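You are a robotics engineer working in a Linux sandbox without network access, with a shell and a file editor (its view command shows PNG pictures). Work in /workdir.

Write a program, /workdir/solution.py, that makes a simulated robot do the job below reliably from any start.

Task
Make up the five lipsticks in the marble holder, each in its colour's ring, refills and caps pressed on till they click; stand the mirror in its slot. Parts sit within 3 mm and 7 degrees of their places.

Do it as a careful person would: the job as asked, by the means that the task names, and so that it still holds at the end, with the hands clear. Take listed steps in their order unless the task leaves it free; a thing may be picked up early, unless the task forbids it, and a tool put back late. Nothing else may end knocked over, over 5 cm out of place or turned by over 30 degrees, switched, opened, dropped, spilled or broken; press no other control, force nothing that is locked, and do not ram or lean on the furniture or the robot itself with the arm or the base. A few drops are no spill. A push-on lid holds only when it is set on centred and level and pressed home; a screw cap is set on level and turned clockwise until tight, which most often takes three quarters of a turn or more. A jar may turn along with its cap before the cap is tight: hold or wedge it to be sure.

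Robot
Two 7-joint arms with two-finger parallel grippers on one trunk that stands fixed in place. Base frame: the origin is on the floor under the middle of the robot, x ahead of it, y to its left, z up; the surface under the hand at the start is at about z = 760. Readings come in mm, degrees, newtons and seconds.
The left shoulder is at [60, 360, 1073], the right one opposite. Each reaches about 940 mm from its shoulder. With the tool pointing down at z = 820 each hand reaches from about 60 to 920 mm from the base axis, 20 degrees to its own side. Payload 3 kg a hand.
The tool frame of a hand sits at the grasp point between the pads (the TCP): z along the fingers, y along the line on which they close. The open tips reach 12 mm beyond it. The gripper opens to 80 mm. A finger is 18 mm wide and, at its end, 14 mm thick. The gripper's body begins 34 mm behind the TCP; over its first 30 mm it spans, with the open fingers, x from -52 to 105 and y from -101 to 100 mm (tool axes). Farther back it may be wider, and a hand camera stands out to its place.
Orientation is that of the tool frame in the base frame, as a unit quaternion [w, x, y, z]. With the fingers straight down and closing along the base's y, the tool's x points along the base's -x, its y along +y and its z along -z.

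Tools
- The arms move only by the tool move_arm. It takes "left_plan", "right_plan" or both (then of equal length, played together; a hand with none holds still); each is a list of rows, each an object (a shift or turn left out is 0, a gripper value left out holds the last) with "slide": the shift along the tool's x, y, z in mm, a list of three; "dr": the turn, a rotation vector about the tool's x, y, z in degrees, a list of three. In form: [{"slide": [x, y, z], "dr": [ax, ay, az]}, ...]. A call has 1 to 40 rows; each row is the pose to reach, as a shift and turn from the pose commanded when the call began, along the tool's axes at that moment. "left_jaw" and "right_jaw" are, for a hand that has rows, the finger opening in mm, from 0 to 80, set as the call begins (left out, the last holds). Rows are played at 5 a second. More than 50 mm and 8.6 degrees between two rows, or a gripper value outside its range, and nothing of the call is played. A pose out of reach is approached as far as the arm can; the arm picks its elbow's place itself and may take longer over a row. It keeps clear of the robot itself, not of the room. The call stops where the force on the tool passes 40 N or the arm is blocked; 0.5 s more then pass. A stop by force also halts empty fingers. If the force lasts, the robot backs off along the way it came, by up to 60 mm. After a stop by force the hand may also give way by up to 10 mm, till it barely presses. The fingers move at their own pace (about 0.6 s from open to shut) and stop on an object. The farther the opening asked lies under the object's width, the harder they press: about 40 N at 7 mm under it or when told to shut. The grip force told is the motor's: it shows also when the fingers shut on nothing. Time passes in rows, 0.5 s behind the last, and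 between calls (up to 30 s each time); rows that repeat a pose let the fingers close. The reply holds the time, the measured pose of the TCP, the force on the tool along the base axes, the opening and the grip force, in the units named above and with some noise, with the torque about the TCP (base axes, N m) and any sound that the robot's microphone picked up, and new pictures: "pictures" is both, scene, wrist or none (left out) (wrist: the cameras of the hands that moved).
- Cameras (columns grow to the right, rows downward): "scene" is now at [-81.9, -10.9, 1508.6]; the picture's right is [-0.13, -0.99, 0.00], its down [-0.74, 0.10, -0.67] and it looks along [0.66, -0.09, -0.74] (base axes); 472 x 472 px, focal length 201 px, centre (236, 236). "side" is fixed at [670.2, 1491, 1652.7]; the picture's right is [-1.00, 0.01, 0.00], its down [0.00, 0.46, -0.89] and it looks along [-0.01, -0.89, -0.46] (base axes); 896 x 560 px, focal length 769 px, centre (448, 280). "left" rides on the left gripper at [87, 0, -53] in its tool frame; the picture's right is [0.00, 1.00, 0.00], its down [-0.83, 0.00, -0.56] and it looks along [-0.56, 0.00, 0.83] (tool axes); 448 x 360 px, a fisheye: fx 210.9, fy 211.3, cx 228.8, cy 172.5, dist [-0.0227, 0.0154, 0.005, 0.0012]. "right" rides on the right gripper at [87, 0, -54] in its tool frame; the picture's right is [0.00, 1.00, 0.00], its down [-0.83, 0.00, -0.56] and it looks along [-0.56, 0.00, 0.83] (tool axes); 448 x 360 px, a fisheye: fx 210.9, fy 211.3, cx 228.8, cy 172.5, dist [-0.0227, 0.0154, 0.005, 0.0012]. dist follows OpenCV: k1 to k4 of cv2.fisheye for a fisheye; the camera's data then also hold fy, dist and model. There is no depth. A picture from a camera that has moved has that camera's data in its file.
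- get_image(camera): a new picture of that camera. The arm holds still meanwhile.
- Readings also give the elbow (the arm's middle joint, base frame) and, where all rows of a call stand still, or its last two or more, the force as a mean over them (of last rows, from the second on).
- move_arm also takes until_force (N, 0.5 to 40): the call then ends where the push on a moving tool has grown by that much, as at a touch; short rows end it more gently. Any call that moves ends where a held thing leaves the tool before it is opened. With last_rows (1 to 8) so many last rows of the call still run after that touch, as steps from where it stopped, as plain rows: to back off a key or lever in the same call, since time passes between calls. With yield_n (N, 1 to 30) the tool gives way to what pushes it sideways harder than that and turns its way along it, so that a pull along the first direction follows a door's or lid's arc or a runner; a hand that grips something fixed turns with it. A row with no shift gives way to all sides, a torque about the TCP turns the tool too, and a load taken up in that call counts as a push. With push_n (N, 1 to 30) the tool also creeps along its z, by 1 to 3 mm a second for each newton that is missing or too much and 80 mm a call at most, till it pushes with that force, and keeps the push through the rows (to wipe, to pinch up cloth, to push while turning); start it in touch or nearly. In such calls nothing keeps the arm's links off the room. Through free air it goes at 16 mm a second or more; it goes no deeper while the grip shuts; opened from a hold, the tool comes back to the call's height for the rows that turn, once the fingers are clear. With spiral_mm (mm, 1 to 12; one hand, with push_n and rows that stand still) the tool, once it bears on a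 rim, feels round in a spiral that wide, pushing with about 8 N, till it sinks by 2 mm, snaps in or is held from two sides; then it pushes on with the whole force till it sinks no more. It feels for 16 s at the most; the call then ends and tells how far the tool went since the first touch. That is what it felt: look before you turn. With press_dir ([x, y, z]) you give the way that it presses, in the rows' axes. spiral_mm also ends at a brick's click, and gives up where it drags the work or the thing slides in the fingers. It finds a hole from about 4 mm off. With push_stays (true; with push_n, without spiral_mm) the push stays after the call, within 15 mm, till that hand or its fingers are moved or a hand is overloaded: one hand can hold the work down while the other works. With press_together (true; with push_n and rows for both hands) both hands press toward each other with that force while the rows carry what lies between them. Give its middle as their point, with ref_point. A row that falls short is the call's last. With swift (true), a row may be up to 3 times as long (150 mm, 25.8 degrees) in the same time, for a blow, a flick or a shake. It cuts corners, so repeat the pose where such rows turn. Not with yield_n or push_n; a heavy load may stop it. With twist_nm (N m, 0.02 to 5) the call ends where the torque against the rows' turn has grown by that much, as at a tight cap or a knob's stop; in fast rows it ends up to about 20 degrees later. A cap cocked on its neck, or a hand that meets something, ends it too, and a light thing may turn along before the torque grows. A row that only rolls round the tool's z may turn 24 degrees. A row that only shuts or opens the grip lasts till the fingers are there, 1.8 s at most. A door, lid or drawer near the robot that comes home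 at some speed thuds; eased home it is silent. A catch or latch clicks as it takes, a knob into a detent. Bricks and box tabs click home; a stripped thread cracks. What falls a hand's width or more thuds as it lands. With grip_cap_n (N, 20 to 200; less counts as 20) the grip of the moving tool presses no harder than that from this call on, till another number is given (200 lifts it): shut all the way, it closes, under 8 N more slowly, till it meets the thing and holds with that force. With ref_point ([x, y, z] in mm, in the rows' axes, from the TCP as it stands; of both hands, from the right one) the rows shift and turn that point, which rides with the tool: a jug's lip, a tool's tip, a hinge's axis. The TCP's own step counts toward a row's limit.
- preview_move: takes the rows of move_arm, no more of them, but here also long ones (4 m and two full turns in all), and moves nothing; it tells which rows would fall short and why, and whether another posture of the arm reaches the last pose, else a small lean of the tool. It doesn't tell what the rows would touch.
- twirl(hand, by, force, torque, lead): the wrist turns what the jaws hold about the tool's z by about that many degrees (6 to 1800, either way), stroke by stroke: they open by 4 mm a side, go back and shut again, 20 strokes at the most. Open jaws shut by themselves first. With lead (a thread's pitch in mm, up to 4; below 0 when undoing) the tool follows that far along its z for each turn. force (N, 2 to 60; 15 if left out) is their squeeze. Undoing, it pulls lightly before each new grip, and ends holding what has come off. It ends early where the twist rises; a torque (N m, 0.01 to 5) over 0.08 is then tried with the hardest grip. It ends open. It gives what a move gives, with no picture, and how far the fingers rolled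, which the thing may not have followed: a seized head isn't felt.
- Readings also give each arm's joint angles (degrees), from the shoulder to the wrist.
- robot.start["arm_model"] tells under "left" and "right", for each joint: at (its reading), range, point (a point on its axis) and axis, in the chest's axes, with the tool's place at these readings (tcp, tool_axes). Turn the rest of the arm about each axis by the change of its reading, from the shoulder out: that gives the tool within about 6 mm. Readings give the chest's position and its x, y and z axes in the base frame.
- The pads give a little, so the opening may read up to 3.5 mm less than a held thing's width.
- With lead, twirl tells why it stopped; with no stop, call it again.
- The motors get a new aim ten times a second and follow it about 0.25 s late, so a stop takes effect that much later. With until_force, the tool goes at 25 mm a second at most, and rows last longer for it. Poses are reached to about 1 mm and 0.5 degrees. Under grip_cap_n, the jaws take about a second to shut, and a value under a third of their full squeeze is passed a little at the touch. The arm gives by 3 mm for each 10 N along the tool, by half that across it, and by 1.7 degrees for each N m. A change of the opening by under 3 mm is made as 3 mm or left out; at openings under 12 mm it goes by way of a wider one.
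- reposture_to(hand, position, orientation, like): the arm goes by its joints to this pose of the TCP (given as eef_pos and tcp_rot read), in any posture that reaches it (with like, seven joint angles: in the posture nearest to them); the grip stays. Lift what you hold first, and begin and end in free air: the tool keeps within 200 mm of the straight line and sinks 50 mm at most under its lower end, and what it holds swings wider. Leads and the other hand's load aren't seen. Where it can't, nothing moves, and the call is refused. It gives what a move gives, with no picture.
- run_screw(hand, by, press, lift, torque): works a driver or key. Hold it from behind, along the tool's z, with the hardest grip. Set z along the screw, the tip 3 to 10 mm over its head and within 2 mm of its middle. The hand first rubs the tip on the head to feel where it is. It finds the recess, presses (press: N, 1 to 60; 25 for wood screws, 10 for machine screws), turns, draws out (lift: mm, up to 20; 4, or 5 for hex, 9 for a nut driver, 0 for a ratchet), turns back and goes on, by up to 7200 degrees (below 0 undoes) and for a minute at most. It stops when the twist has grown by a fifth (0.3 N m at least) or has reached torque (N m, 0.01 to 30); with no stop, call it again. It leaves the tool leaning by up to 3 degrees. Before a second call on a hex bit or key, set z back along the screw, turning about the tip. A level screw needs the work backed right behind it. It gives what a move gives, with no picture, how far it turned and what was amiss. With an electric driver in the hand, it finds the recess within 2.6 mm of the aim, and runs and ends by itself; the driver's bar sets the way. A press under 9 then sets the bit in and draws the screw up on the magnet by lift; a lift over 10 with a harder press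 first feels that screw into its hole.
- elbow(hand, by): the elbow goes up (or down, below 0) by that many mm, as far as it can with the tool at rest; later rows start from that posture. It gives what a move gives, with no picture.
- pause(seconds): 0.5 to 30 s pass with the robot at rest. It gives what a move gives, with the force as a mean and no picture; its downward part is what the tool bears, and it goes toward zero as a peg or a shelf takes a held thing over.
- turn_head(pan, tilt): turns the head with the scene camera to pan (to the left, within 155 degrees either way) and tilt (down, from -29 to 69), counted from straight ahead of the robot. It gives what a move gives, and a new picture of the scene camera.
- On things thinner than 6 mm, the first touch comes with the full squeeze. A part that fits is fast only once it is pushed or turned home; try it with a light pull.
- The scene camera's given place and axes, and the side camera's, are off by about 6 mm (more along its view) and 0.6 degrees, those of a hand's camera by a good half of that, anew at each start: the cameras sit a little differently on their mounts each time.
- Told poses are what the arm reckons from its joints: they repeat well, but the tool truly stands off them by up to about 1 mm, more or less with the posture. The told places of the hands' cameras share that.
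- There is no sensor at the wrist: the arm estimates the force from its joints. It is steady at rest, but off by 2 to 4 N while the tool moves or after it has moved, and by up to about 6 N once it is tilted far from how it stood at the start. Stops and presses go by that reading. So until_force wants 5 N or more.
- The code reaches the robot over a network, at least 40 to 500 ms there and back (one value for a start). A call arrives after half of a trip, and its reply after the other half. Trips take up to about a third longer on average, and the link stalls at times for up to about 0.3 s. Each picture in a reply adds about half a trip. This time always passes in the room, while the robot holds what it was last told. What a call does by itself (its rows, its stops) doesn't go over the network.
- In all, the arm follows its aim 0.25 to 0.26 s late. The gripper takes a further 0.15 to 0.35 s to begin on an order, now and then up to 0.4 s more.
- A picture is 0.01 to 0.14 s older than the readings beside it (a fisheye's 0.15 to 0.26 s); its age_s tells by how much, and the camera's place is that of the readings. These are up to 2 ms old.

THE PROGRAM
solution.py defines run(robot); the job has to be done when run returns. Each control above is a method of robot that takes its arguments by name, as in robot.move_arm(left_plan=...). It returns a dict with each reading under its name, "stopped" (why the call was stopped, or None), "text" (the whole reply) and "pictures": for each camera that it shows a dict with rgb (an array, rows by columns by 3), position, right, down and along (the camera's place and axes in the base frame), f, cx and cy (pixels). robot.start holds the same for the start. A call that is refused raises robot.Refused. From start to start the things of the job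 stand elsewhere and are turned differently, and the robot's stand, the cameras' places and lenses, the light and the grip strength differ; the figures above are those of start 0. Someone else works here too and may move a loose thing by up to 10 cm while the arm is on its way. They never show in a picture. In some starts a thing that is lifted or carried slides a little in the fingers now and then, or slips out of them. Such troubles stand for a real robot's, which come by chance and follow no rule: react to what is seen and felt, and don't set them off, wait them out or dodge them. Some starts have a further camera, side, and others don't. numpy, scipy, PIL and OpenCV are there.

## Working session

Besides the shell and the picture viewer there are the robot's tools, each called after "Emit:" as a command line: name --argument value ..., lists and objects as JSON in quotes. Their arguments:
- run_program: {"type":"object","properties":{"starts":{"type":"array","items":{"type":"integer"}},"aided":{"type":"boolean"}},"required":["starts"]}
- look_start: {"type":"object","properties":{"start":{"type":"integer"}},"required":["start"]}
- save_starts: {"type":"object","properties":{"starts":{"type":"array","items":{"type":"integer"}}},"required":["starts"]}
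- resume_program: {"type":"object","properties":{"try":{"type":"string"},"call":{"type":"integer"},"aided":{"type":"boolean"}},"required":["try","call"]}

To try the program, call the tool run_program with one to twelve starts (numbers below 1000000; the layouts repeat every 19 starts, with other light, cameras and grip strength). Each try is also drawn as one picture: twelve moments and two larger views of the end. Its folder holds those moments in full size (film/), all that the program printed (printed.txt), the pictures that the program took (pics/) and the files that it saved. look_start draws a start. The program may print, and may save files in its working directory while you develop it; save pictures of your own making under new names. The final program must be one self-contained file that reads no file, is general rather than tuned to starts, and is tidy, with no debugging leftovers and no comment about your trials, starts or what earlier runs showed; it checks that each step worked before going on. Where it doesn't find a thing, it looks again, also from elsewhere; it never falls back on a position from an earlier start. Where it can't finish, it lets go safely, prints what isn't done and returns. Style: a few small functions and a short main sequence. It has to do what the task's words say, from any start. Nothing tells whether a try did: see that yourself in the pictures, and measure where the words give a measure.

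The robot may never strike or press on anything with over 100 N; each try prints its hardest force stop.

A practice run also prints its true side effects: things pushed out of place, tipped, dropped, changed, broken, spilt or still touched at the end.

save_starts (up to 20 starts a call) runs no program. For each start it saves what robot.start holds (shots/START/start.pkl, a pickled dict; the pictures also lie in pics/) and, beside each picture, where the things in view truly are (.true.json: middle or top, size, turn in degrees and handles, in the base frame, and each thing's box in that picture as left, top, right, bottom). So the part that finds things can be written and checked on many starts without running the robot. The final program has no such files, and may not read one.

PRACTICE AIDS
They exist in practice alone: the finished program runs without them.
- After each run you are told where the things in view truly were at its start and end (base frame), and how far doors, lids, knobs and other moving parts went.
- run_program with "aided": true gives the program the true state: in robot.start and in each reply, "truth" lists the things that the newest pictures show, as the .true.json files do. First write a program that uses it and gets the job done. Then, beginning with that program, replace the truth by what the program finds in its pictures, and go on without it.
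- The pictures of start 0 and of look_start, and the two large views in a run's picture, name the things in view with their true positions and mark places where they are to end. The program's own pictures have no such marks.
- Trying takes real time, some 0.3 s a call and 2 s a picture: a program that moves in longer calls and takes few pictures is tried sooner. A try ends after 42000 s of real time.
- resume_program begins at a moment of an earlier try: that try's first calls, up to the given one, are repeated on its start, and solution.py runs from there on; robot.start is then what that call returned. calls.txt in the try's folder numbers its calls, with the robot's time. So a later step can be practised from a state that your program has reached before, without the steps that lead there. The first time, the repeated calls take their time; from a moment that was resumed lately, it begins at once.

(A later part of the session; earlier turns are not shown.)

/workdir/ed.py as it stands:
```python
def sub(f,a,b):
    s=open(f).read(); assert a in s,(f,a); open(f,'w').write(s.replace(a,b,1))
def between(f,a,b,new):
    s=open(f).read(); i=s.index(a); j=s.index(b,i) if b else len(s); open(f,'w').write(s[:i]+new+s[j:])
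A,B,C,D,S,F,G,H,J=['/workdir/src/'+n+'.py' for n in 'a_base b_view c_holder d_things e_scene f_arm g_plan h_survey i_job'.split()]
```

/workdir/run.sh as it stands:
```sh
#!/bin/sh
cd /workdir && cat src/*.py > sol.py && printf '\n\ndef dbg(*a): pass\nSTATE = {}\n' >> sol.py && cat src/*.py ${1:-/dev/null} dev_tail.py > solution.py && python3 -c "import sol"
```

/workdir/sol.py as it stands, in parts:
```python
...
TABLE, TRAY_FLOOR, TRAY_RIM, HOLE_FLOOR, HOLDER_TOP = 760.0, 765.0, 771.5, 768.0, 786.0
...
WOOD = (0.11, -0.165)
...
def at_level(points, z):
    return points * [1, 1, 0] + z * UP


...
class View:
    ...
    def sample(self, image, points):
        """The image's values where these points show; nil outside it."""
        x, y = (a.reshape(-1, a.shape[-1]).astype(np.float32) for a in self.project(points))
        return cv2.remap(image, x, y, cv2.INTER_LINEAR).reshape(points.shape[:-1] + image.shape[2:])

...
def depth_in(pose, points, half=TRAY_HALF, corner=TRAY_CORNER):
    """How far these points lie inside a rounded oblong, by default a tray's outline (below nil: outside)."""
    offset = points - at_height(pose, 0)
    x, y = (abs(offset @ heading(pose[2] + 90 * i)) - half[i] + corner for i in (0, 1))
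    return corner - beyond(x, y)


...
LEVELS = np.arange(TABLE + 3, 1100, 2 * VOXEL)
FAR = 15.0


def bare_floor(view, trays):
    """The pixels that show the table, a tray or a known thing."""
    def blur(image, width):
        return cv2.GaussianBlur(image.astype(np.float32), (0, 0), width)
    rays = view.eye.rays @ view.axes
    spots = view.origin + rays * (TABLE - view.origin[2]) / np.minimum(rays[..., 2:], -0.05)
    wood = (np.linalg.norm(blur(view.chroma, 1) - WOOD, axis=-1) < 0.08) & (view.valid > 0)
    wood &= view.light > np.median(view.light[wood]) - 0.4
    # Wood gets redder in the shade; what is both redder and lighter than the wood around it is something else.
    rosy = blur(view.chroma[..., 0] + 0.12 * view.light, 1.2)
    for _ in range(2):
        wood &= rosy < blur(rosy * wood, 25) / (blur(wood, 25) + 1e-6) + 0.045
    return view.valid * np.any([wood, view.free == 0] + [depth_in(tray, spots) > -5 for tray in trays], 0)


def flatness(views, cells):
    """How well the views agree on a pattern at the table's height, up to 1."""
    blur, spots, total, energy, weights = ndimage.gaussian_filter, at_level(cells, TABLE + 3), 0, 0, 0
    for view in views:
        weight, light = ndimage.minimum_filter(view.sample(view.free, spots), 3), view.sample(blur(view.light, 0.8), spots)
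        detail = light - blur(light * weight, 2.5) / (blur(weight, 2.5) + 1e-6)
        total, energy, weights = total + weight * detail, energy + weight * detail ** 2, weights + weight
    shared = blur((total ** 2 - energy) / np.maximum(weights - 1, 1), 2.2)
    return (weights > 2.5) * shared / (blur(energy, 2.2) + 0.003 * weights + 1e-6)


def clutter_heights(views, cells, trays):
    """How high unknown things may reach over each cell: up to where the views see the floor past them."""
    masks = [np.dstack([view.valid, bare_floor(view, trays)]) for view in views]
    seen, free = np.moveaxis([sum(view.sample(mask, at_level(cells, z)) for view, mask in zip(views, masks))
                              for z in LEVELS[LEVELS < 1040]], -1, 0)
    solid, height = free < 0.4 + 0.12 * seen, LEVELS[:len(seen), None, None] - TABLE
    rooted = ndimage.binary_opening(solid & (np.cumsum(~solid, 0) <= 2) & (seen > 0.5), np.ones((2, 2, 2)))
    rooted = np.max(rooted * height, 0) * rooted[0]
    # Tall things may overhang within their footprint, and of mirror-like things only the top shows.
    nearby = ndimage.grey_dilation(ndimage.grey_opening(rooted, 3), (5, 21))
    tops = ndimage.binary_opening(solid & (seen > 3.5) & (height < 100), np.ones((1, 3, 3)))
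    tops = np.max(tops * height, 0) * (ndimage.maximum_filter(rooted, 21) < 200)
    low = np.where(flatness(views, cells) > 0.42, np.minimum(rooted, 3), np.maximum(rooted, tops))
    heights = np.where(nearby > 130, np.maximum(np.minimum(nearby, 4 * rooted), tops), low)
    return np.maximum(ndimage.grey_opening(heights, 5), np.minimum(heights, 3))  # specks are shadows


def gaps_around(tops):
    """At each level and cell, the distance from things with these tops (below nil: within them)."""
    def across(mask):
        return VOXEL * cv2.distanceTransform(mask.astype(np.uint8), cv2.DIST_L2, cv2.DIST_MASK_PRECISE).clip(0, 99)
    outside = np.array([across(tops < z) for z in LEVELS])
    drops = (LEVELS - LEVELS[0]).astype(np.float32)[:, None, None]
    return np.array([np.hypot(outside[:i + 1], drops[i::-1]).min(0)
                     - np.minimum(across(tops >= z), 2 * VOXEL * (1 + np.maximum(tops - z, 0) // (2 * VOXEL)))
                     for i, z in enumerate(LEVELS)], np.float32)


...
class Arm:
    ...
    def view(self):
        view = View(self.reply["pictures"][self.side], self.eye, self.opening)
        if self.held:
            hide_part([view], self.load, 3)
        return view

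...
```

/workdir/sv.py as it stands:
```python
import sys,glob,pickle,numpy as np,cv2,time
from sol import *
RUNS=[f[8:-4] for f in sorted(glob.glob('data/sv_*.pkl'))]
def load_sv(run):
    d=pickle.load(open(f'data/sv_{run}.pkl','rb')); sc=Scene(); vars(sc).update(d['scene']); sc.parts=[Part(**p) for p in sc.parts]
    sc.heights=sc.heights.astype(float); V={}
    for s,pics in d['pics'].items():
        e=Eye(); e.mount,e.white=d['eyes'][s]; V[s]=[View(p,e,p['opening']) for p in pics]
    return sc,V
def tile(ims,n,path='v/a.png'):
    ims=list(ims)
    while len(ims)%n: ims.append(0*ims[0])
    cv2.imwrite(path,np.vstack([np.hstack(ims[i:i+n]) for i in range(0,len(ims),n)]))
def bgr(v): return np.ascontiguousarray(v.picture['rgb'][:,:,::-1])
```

View /workdir/v/a.png

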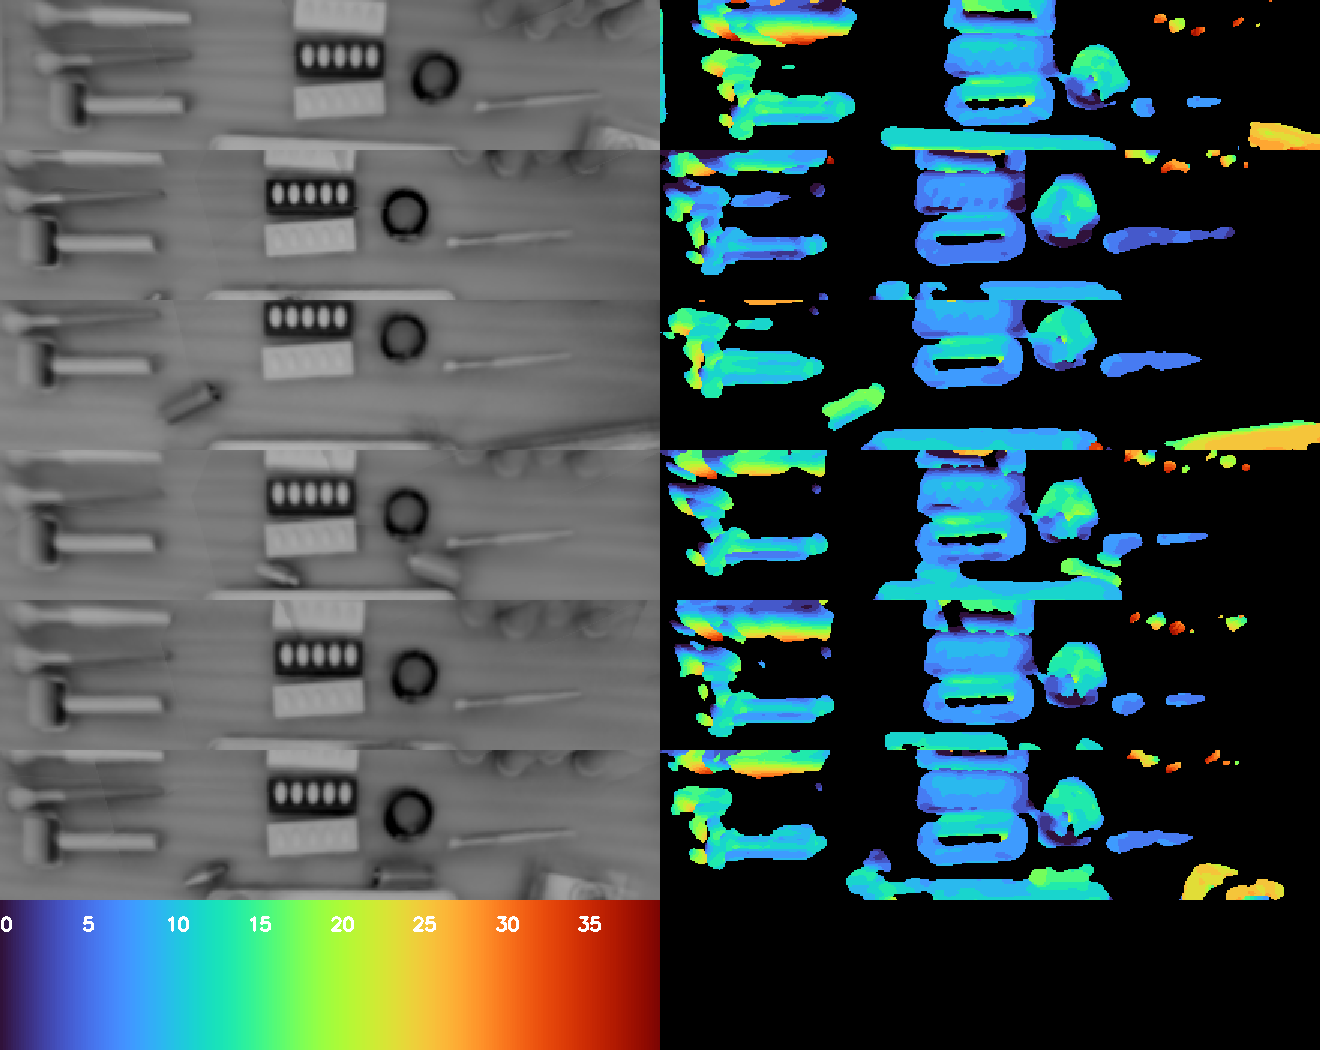

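```bash
cd /workdir && export OMP_NUM_THREADS=1 OPENBLAS_NUM_THREADS=1 && python3 - <<'E'
from ed import *
between(S,'def bare_floor','def flatness','''def floor_masks(view, trays):
    """Three maps: the valid pixels, those that show the table, a tray or a known thing, and those that may show a shadow too."""
    def blur(image, width):
        return cv2.GaussianBlur(image.astype(np.float32), (0, 0), width)
    rays = view.eye.rays @ view.axes
    spots = view.origin + rays * (TABLE - view.origin[2]) / np.minimum(rays[..., 2:], -0.05)
    known = np.any([view.free == 0] + [depth_in(tray, spots) > -5 for tray in trays], 0)
    off = np.linalg.norm(blur(view.chroma, 1) - WOOD, axis=-1)
    wood = (off < 0.08) & (view.valid > 0)
    light = view.light - np.median(view.light[wood])
    wood &= light > -0.4
    # Wood gets redder in the shade; what is both redder and lighter than the wood around it is something else.
    rosy = blur(view.chroma[..., 0] + 0.12 * light, 1.2)
    for _ in range(2):
        wood &= rosy < blur(rosy * wood, 25) / (blur(wood, 25) + 1e-6) + 0.045
    shade = (off < 0.14) & (light > -0.95) & (light < -0.1)
    return np.dstack([view.valid, view.valid * (known | wood), view.valid * (known | wood | shade)])


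''')
between(S,'def clutter_heights','def gaps_around','''def clutter_heights(views, cells, trays):
    """How high unknown things may reach over each cell: up to where the views see the floor past them."""
    masks = [floor_masks(view, trays) for view in views]
    seen, free, shaded = np.moveaxis([sum(view.sample(mask, at_level(cells, z)) for view, mask in zip(views, masks))
                                      for z in LEVELS[LEVELS < 1040]], -1, 0)
    solid, height = free < 0.4 + 0.12 * seen, LEVELS[:len(seen), None, None] - TABLE
    rooted = ndimage.binary_opening(solid & (np.cumsum(~solid, 0) <= 2) & (seen > 0.5), np.ones((2, 2, 2)))
    rooted = np.max(rooted * height, 0) * rooted[0]
    # Tall things may overhang within their footprint, and of mirror-like things only the top shows.
    nearby = ndimage.grey_dilation(ndimage.grey_opening(rooted, 3), (5, 21))
    tops = ndimage.binary_opening(solid & (seen > 3.5) & (height < 100), np.ones((1, 3, 3)))
    tops = np.max(tops * height, 0) * (ndimage.maximum_filter(rooted, 21) < 200)
    heights = np.where(nearby > 130, np.maximum(np.minimum(nearby, 4 * rooted), tops),
                       np.maximum(rooted, tops) * (flatness(views, cells) < 0.42))
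    low = (shaded[:2].sum(0) < 0.45 * seen[:2].sum(0)) & (seen[0] > 1.5)
    return np.maximum(ndimage.grey_opening(heights, 5), LOW_THINGS * low)


''')
sub(S,"FAR = 15.0\n","FAR, LOW_THINGS = 15.0, 19.0\n")
E
./run.sh; time python3 t_m4.py 0 12
```

```text
real	0m24.437s
user	0m46.453s
sys	0m0.909s
```

View /workdir/v/a.png

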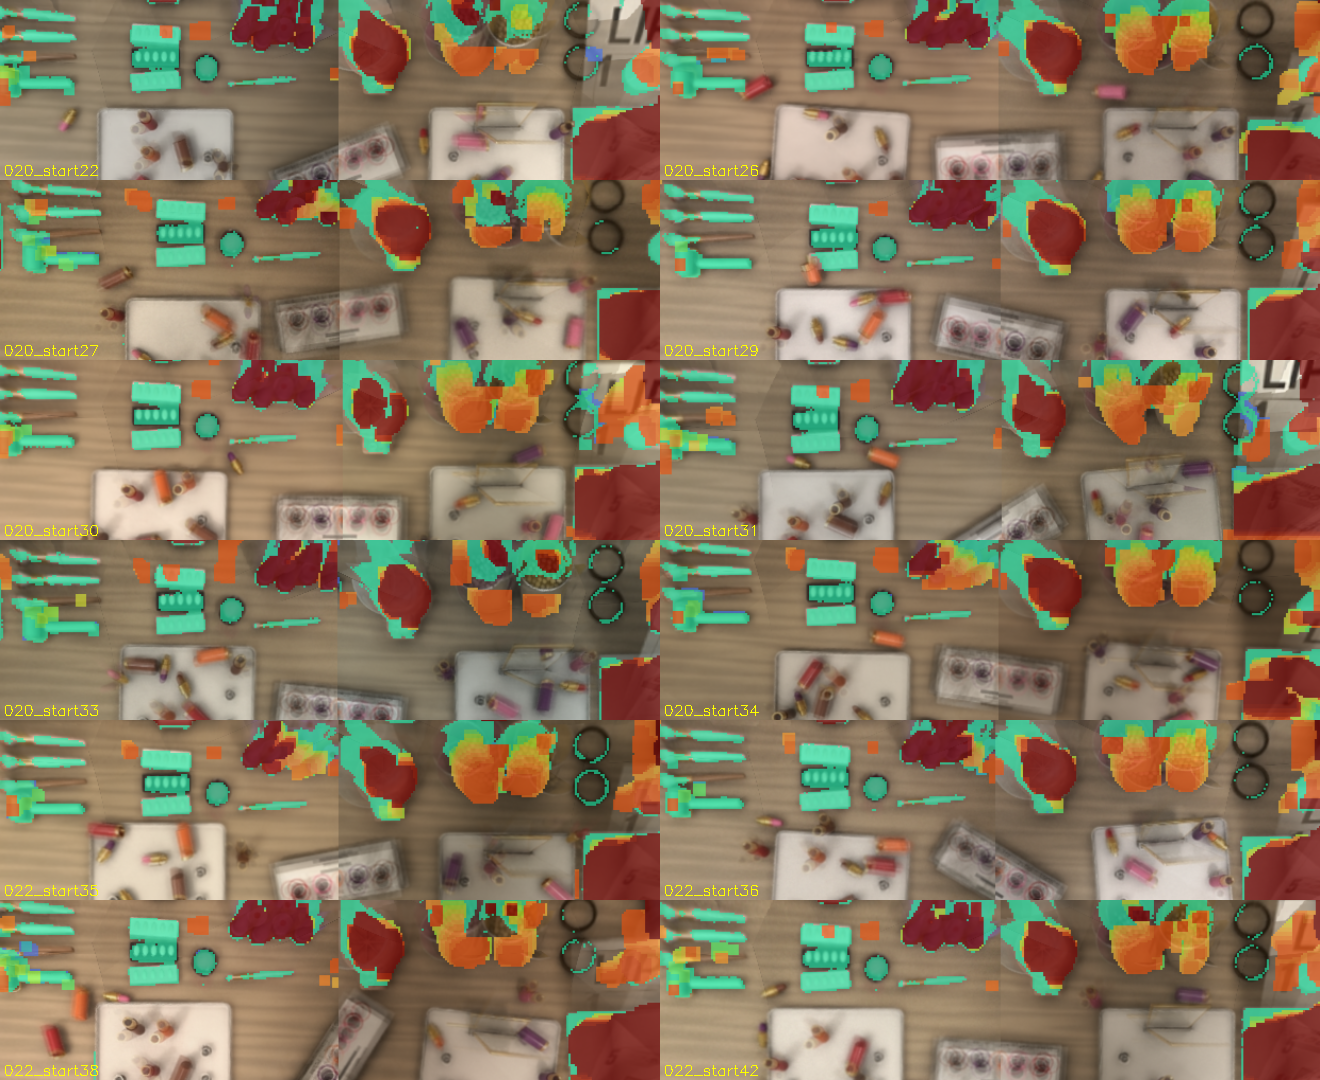

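```bash
cd /workdir && wc -l src/*.py && cat src/a_base.py src/b_view.py src/c_holder.py
```

```text
   99 src/a_base.py
  107 src/b_view.py
   98 src/c_holder.py
  336 src/d_things.py
  178 src/e_scene.py
  167 src/f_arm.py
  329 src/g_plan.py
  194 src/h_survey.py
  411 src/i_job.py
 1919 total
"""Make up five lipsticks in the marble holder and stand the mirror in its slot.

Everything is found with the two wrist cameras, which are first calibrated on the
holder's rings. Standing parts go straight to the holder. A lying part is lifted by
its lower end and passed to the other hand, which takes it along its axis.
Lengths are in mm, angles in degrees, forces in N; a part's axis points from its
lower to its upper end.
"""
import contextlib
import copy
import itertools
from dataclasses import dataclass, replace

import cv2
import numpy as np
from scipy import ndimage
from scipy.optimize import least_squares, linear_sum_assignment
from scipy.spatial.transform import Rotation

UP = np.array([0.0, 0.0, 1.0])
TABLE, TRAY_FLOOR, TRAY_RIM, HOLE_FLOOR, HOLDER_TOP = 760.0, 765.0, 771.5, 768.0, 786.0

# In the order of the rings, with log(R/G) and log(B/G) of each paint.
COLOURS = {"red": (0.85, 0.03), "pink": (0.53, 0.2), "orange": (0.56, -0.38),
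           "purple": (0.44, 0.42), "brown": (0.33, -0.16)}
WOOD = (0.11, -0.165)
# Each kind of part as a stack of cylinders: from, to, radius, is gold.
PROFILES = {"case": [(0, 30, 11, False), (30, 41, 8.25, True)],
            "refill": [(0, 9, 5.25, True), (9, 28, 8.2, True), (28, 43, 6, False), (43, 46, 4, False)],
            "cap": [(0, 5, 11, True), (5, 54, 11, False)]}
SEATS = {"case": HOLE_FLOOR, "refill": 799.0, "cap": 798.0}  # the height of each part's lower end when it is home
CELL = 2.0
RING_PITCH, RING_ROW, SLOT_ROW = 44.0, -10.0, 30.5


class Trouble(Exception):
    """A step went wrong; the scene needs a new look."""


# ---------------------------------------------------------------- geometry

def unit(v):
    v = np.asarray(v, float)
    return v / (np.linalg.norm(v, axis=-1, keepdims=True) + 1e-12)


def heading(angle):
    """The level unit vector at this angle from the base's x."""
    a = np.radians(angle)
    return np.stack([np.cos(a), np.sin(a), np.zeros_like(a)], -1)


def bearing(v):
    return np.degrees(np.arctan2(v[1], v[0]))


def turn(vector):
    return Rotation.from_rotvec(vector, degrees=True).as_matrix()


def at_height(point, z):
    return np.array([point[0], point[1], z], float)


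def at_level(points, z):
    return points * [1, 1, 0] + z * UP


def ramp(x, low, high):
    return np.clip((x - low) / (high - low), 0, 1)


def beyond(a, b):
    """The distance to a solid's corner, from the distances beyond its two faces (below nil: inside it)."""
    return np.hypot(np.maximum(a, 0), np.maximum(b, 0)) + np.minimum(np.maximum(a, b), 0)


def grid(*ranges):
    return np.stack(np.meshgrid(*ranges, indexing="ij"), -1)


def place(pose, local):
    """Points of a level thing's own frame in the base frame; pose is x, y, angle (or rows of them)."""
    pose, local = np.asarray(pose, float)[..., None, :], np.asarray(local, float)
    along, across = heading(pose[..., 2]), heading(pose[..., 2] + 90)
    return pose * [1, 1, 0] + local[..., :1] * along + local[..., 1:2] * across + local[..., 2:] * UP


def refine(score, start, spread, rounds=10, count=40):
    """Climb score, which rates rows of parameters, by the cross-entropy method."""
    rng = np.random.default_rng(0)
    best, shape = np.array(start, float), np.diag(np.asarray(spread, float))
    for _ in range(rounds):
        draws = rng.standard_normal((count // 2, len(best)))
        draws = np.vstack([draws, -draws])
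        elite = draws[np.argsort(-score(best + draws @ shape))[:count // 5]]
        best = best + elite.mean(0) @ shape
        shape = np.linalg.cholesky(0.25 * np.eye(len(best)) + 0.6 * elite.T @ elite / len(elite)).T @ shape
    return best, float(score(best[None])[0])


# ---------------------------------------------------------------- pictures

MIDDLE = np.s_[40:220:3, 110:340:3]


class Eye:
    """What is learnt about one wrist camera: how it sits on its mount and how it sees white."""

    def __init__(self):
        self.mount = np.zeros(6)
        self.white = None
        self.rays = None

    def pixel_rays(self, picture):
        if self.rays is None:
            rows, columns = np.indices(picture["rgb"].shape[:2])
            x, y = (columns - picture["cx"]) / picture["f"], (rows - picture["cy"]) / picture["fy"]
            angle = radius = np.hypot(x, y) + 1e-9
            for _ in range(8):
                angle = radius / fisheye_gain(angle, picture["dist"])
            self.rays = np.dstack([x * np.sin(angle) / radius, y * np.sin(angle) / radius, np.cos(angle)])
        return self.rays


def fisheye_gain(angle, k):
    a = angle * angle
    return 1 + a * (k[0] + a * (k[1] + a * (k[2] + a * k[3])))


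class View:
    """One wrist picture: its camera, and maps from 0 to 1 of what each pixel looks like."""

    def __init__(self, picture, eye, opening):
        self.picture, self.eye, self.maps = picture, eye, {}
        self.aim(eye.mount)
        logs = np.log(cv2.GaussianBlur(picture["rgb"].astype(np.float32), (0, 0), 0.7) + 4)
        self.light = self.maps["light"] = logs.mean(2) - np.median(logs[MIDDLE])
        self.chroma = logs[..., [0, 2]] - logs[..., [1]]
        self.white = np.median(self.chroma[MIDDLE], (0, 1)) - WOOD if eye.white is None else eye.white
        self.chroma -= self.white
        # Nil on marble, tray and wood alike, high on every paint and below nil on gold.
        self.tint = self.chroma[..., 0] + 0.6 * self.chroma[..., 1]
        self.tint -= np.median(self.tint[MIDDLE])
        self.valid = self.clear_of_hand(opening)
        self.free = self.valid.copy()

    def aim(self, mount):
        told = np.array([self.picture[k] for k in ("right", "down", "along")], float)
        self.origin = np.array(self.picture["position"], float) + mount[:3] @ told
        self.axes = turn(mount[3:]) @ told

    def clear_of_hand(self, opening):
        """The pixels that show neither the lens's rim nor the hand itself."""
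        rays = self.eye.pixel_rays(self.picture)
        back, side, ahead = rays @ [0, 0.83, 0.56], abs(rays[..., 0]), rays @ [0, -0.56, 0.83]
        finger = (ahead < 0.9 * back) & (side * 78 > (opening / 2 - 4) * back) & (side * 78 < (opening / 2 + 34) * back)
        return ((rays[..., 2] > 0.48) & (ahead > 0.3 * back) & ~finger).astype(np.float32)

    def project(self, points):
        q = (points - self.origin) @ self.axes.T
        radius = np.hypot(q[..., 0], q[..., 1]) + 1e-9
        angle = np.minimum(np.arctan2(radius, q[..., 2]), 1.5)
        scale = angle * fisheye_gain(angle, self.picture["dist"]) / radius
        return (self.picture["f"] * scale * q[..., 0] + self.picture["cx"],
                self.picture["fy"] * scale * q[..., 1] + self.picture["cy"])

    def sample(self, image, points):
        """The image's values where these points show; nil outside it."""
        x, y = (a.reshape(-1, a.shape[-1]).astype(np.float32) for a in self.project(points))
        return cv2.remap(image, x, y, cv2.INTER_LINEAR).reshape(points.shape[:-1] + image.shape[2:])

    def merit(self, points):
        """How much this view tells of things at these points; from straight above, upright walls look pale."""
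        distance = np.linalg.norm(points - self.origin, axis=-1)
        slant = np.linalg.norm((points - self.origin)[..., :2], axis=-1) / distance
        return (200 / distance) ** 4 * (0.05 + ramp(slant, 0.25, 0.5))

    def looks(self, name):
        """The map for a paint's colour, for 'gold', 'grey' or 'light'."""
        if name not in self.maps:
            yellow = WOOD[1] - self.chroma[..., 1]
            if name == "grey":
                found = ramp(yellow / WOOD[1], 0.2, 0.8) * ramp(abs(self.tint), 0.2, 0.1)
            elif name == "gold":
                found = ramp(yellow - 0.5 * self.tint, 0.04, 0.22) * ramp(self.tint, 0.2, 0.05)
            else:
                u, v = COLOURS[name]
                found = ramp(self.tint / (u + 0.6 * v), 0.12, 0.55) * ramp(abs(self.hue() - bearing((u, v))), 24, 13)
            self.maps[name] = cv2.morphologyEx(found.astype(np.float32), cv2.MORPH_CLOSE, np.ones((3, 3)))
        return self.maps[name]

    def blend(self, colour):
        """The map for what is neither this paint nor gold alone, but may be both, or a part's dark hollow."""
        if ("blend", colour) not in self.maps:
            hue = np.degrees(np.arctan2(self.chroma[..., 1], self.chroma[..., 0]))
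            mixed = ramp(self.tint, 0.04, 0.12) * ramp(hue - bearing(COLOURS[colour]), 12, 2) * ramp(hue, -80, -65)
            self.maps["blend", colour] = np.maximum(mixed, ramp(-self.light, 0.7, 1.1))
        return self.maps["blend", colour]

    def hue(self):
        """The hue of the paint at or beside each pixel."""
        if "hue" not in self.maps:
            mean = cv2.GaussianBlur(self.chroma * np.maximum(self.tint, 0)[..., None] ** 3, (0, 0), 1.5)
            self.maps["hue"] = np.degrees(np.arctan2(mean[..., 1], mean[..., 0]))
        return self.maps["hue"]


# ---------------------------------------------------------------- the holder

RINGS = np.array([[(i - 2) * RING_PITCH, RING_ROW, HOLDER_TOP] for i in range(5)])
CIRCLE = heading(np.arange(0, 360, 10.0))


def ring_score(view, colour, centres):
    """How well a ring of this colour shows around each of these centres, up to 1."""
    def circle(image, radius):
        return view.sample(image, centres[..., None, :] + radius * CIRCLE)
    paint = view.looks(colour) * view.valid
    return (circle(paint, 16.8) - circle(paint, 19.2)).mean(-1) / 2 + \
        (circle(paint, 15.7) - circle(paint, 21.5)).mean(-1) / 2


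def search_holder(views):
    """The holder's pose anywhere in front of the robot, and how well its rings show there."""
    cells = grid(np.arange(280, 860, 2.0), np.arange(-340, 300, 2.0), [HOLDER_TOP])[:, :, 0]
    radius = np.linalg.norm(grid(*[np.arange(-24, 25, 2.0)] * 2), axis=-1)
    ring, around = abs(radius - 15.7) < 2.5, abs(radius - 22) < 2
    kernel = ring / ring.sum() - around / around.sum()
    maps = [np.max([cv2.filter2D(v.sample(v.looks(colour) * v.valid, cells), -1, kernel) for v in views], 0)
            for colour in COLOURS]
    best = (-1, None)
    for angle in range(0, 360, 2):
        shifts = np.round(place([0, 0, angle], RINGS)[:, :2] / 2).astype(int)
        total = sum(np.roll(np.minimum(m, 0.6), -shift, (0, 1)) for m, shift in zip(maps, shifts)) / 3
        cell = np.unravel_index(total.argmax(), total.shape)
        best = max(best, (total[cell], [*cells[cell][:2], angle]), key=lambda b: b[0])
    return np.array(best[1]), best[0]


def sight_rings(view, holder, reach):
    """The rings that show in a view: their numbers and the points at which they seem to lie."""
    seen = {}
    for i, (colour, centre) in enumerate(zip(COLOURS, place(holder, RINGS))):
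        if view.sample(view.valid, centre + 20 * CIRCLE).min() > 0.5:
            tries = centre + grid(*[np.arange(-reach, reach + 0.1, 1.5)] * 2, [0]).reshape(-1, 3)
            point, score = refine(lambda points: ring_score(view, colour, points * [1, 1, 0] + HOLDER_TOP * UP),
                                  tries[ring_score(view, colour, tries).argmax()], [0.8, 0.8, 1], 7, 30)
            if score > 0.35:
                seen[i] = at_height(point, HOLDER_TOP)
    return seen


def fit_holder(views, holder):
    """Refine the holder's pose on as much of its rings as shows. Gives the pose and a score up to 1."""
    def rings(poses, radius):
        return np.moveaxis(place(poses, (RINGS[:, None] + radius * CIRCLE).reshape(-1, 3)).reshape(-1, 5, len(CIRCLE), 3), 1, 0)

    def score(poses, inner, outer):
        total = 0
        for view, weight in zip(views, weights):
            for colour, on, off, w in zip(COLOURS, rings(poses, inner), rings(poses, outer), weight):
                total = total + (view.sample(view.looks(colour), on) - view.sample(view.looks(colour), off)) @ w[0]
        return total / (np.sum(weights) + 10)
    for inner, outer, spread in ((15.7, 21.5, 2.5), (16.6, 19.4, 0.6)):
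        weights = [view.sample(view.free, rings(holder, 15)) * view.sample(view.free, rings(holder, 21)) for view in views]
        holder, _ = refine(lambda poses: score(poses, inner, outer), holder, [spread, spread, spread / 2], 8, 30)
    return holder, score(holder[None], 15.7, 21.5)[0]


def parts_in_ring(view, colour, ring):
    """How many parts of a lipstick stand in a ring, from the paint and gold on the side that faces the camera."""
    facing = unit(at_level(view.origin - ring, 0))

    def share(name, radius, low, high):
        skin = grid([radius], [-3, 0, 3], np.arange(low, high, 1.0)).reshape(-1, 3)
        return view.sample(view.looks(name), place([*ring[:2], bearing(facing)], skin)).mean()
    if share(colour, 6, 829, 838) > 0.35:
        return 3 if share(colour, 9, 812, 824) > share("gold", 9, 812, 824) else 2
    return int(share("gold", 8, 800, 830) + share(colour, 11, 792, 801) > 0.4)


def marble_white(views, holder):
    marble = place(holder, grid(np.arange(-105, 106, 5.0), [14, 18, 22], [HOLDER_TOP]).reshape(-1, 3))
    return np.median(np.vstack([v.white + v.sample(v.chroma, marble)[v.sample(v.valid, marble) > 0.9]
                                for v in views]), 0)


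def calibrate(eye, views, holder):
    """Fit the camera's mount to rings seen from several sides. Gives the holder's pose and the misfit."""
    sights = [(view, i, np.array(view.project(point))) for view in views
              for i, point in sight_rings(view, holder, 9).items()]
    if len(sights) < 10:
        return holder, np.inf

    def errors(x):
        for view in views:
            view.aim(x[:6])
        rings = place(x[6:], RINGS)
        return np.concatenate([view.project(rings[i]) - pixel for view, i, pixel in sights]
                              + [x[:6] / [15, 15, 15, 2, 2, 2]])
    fit = least_squares(errors, [*eye.mount, *holder], loss="soft_l1", f_scale=0.4)
    eye.mount = fit.x[:6]
    return fit.x[6:], np.sqrt(np.mean(errors(fit.x) ** 2))
```

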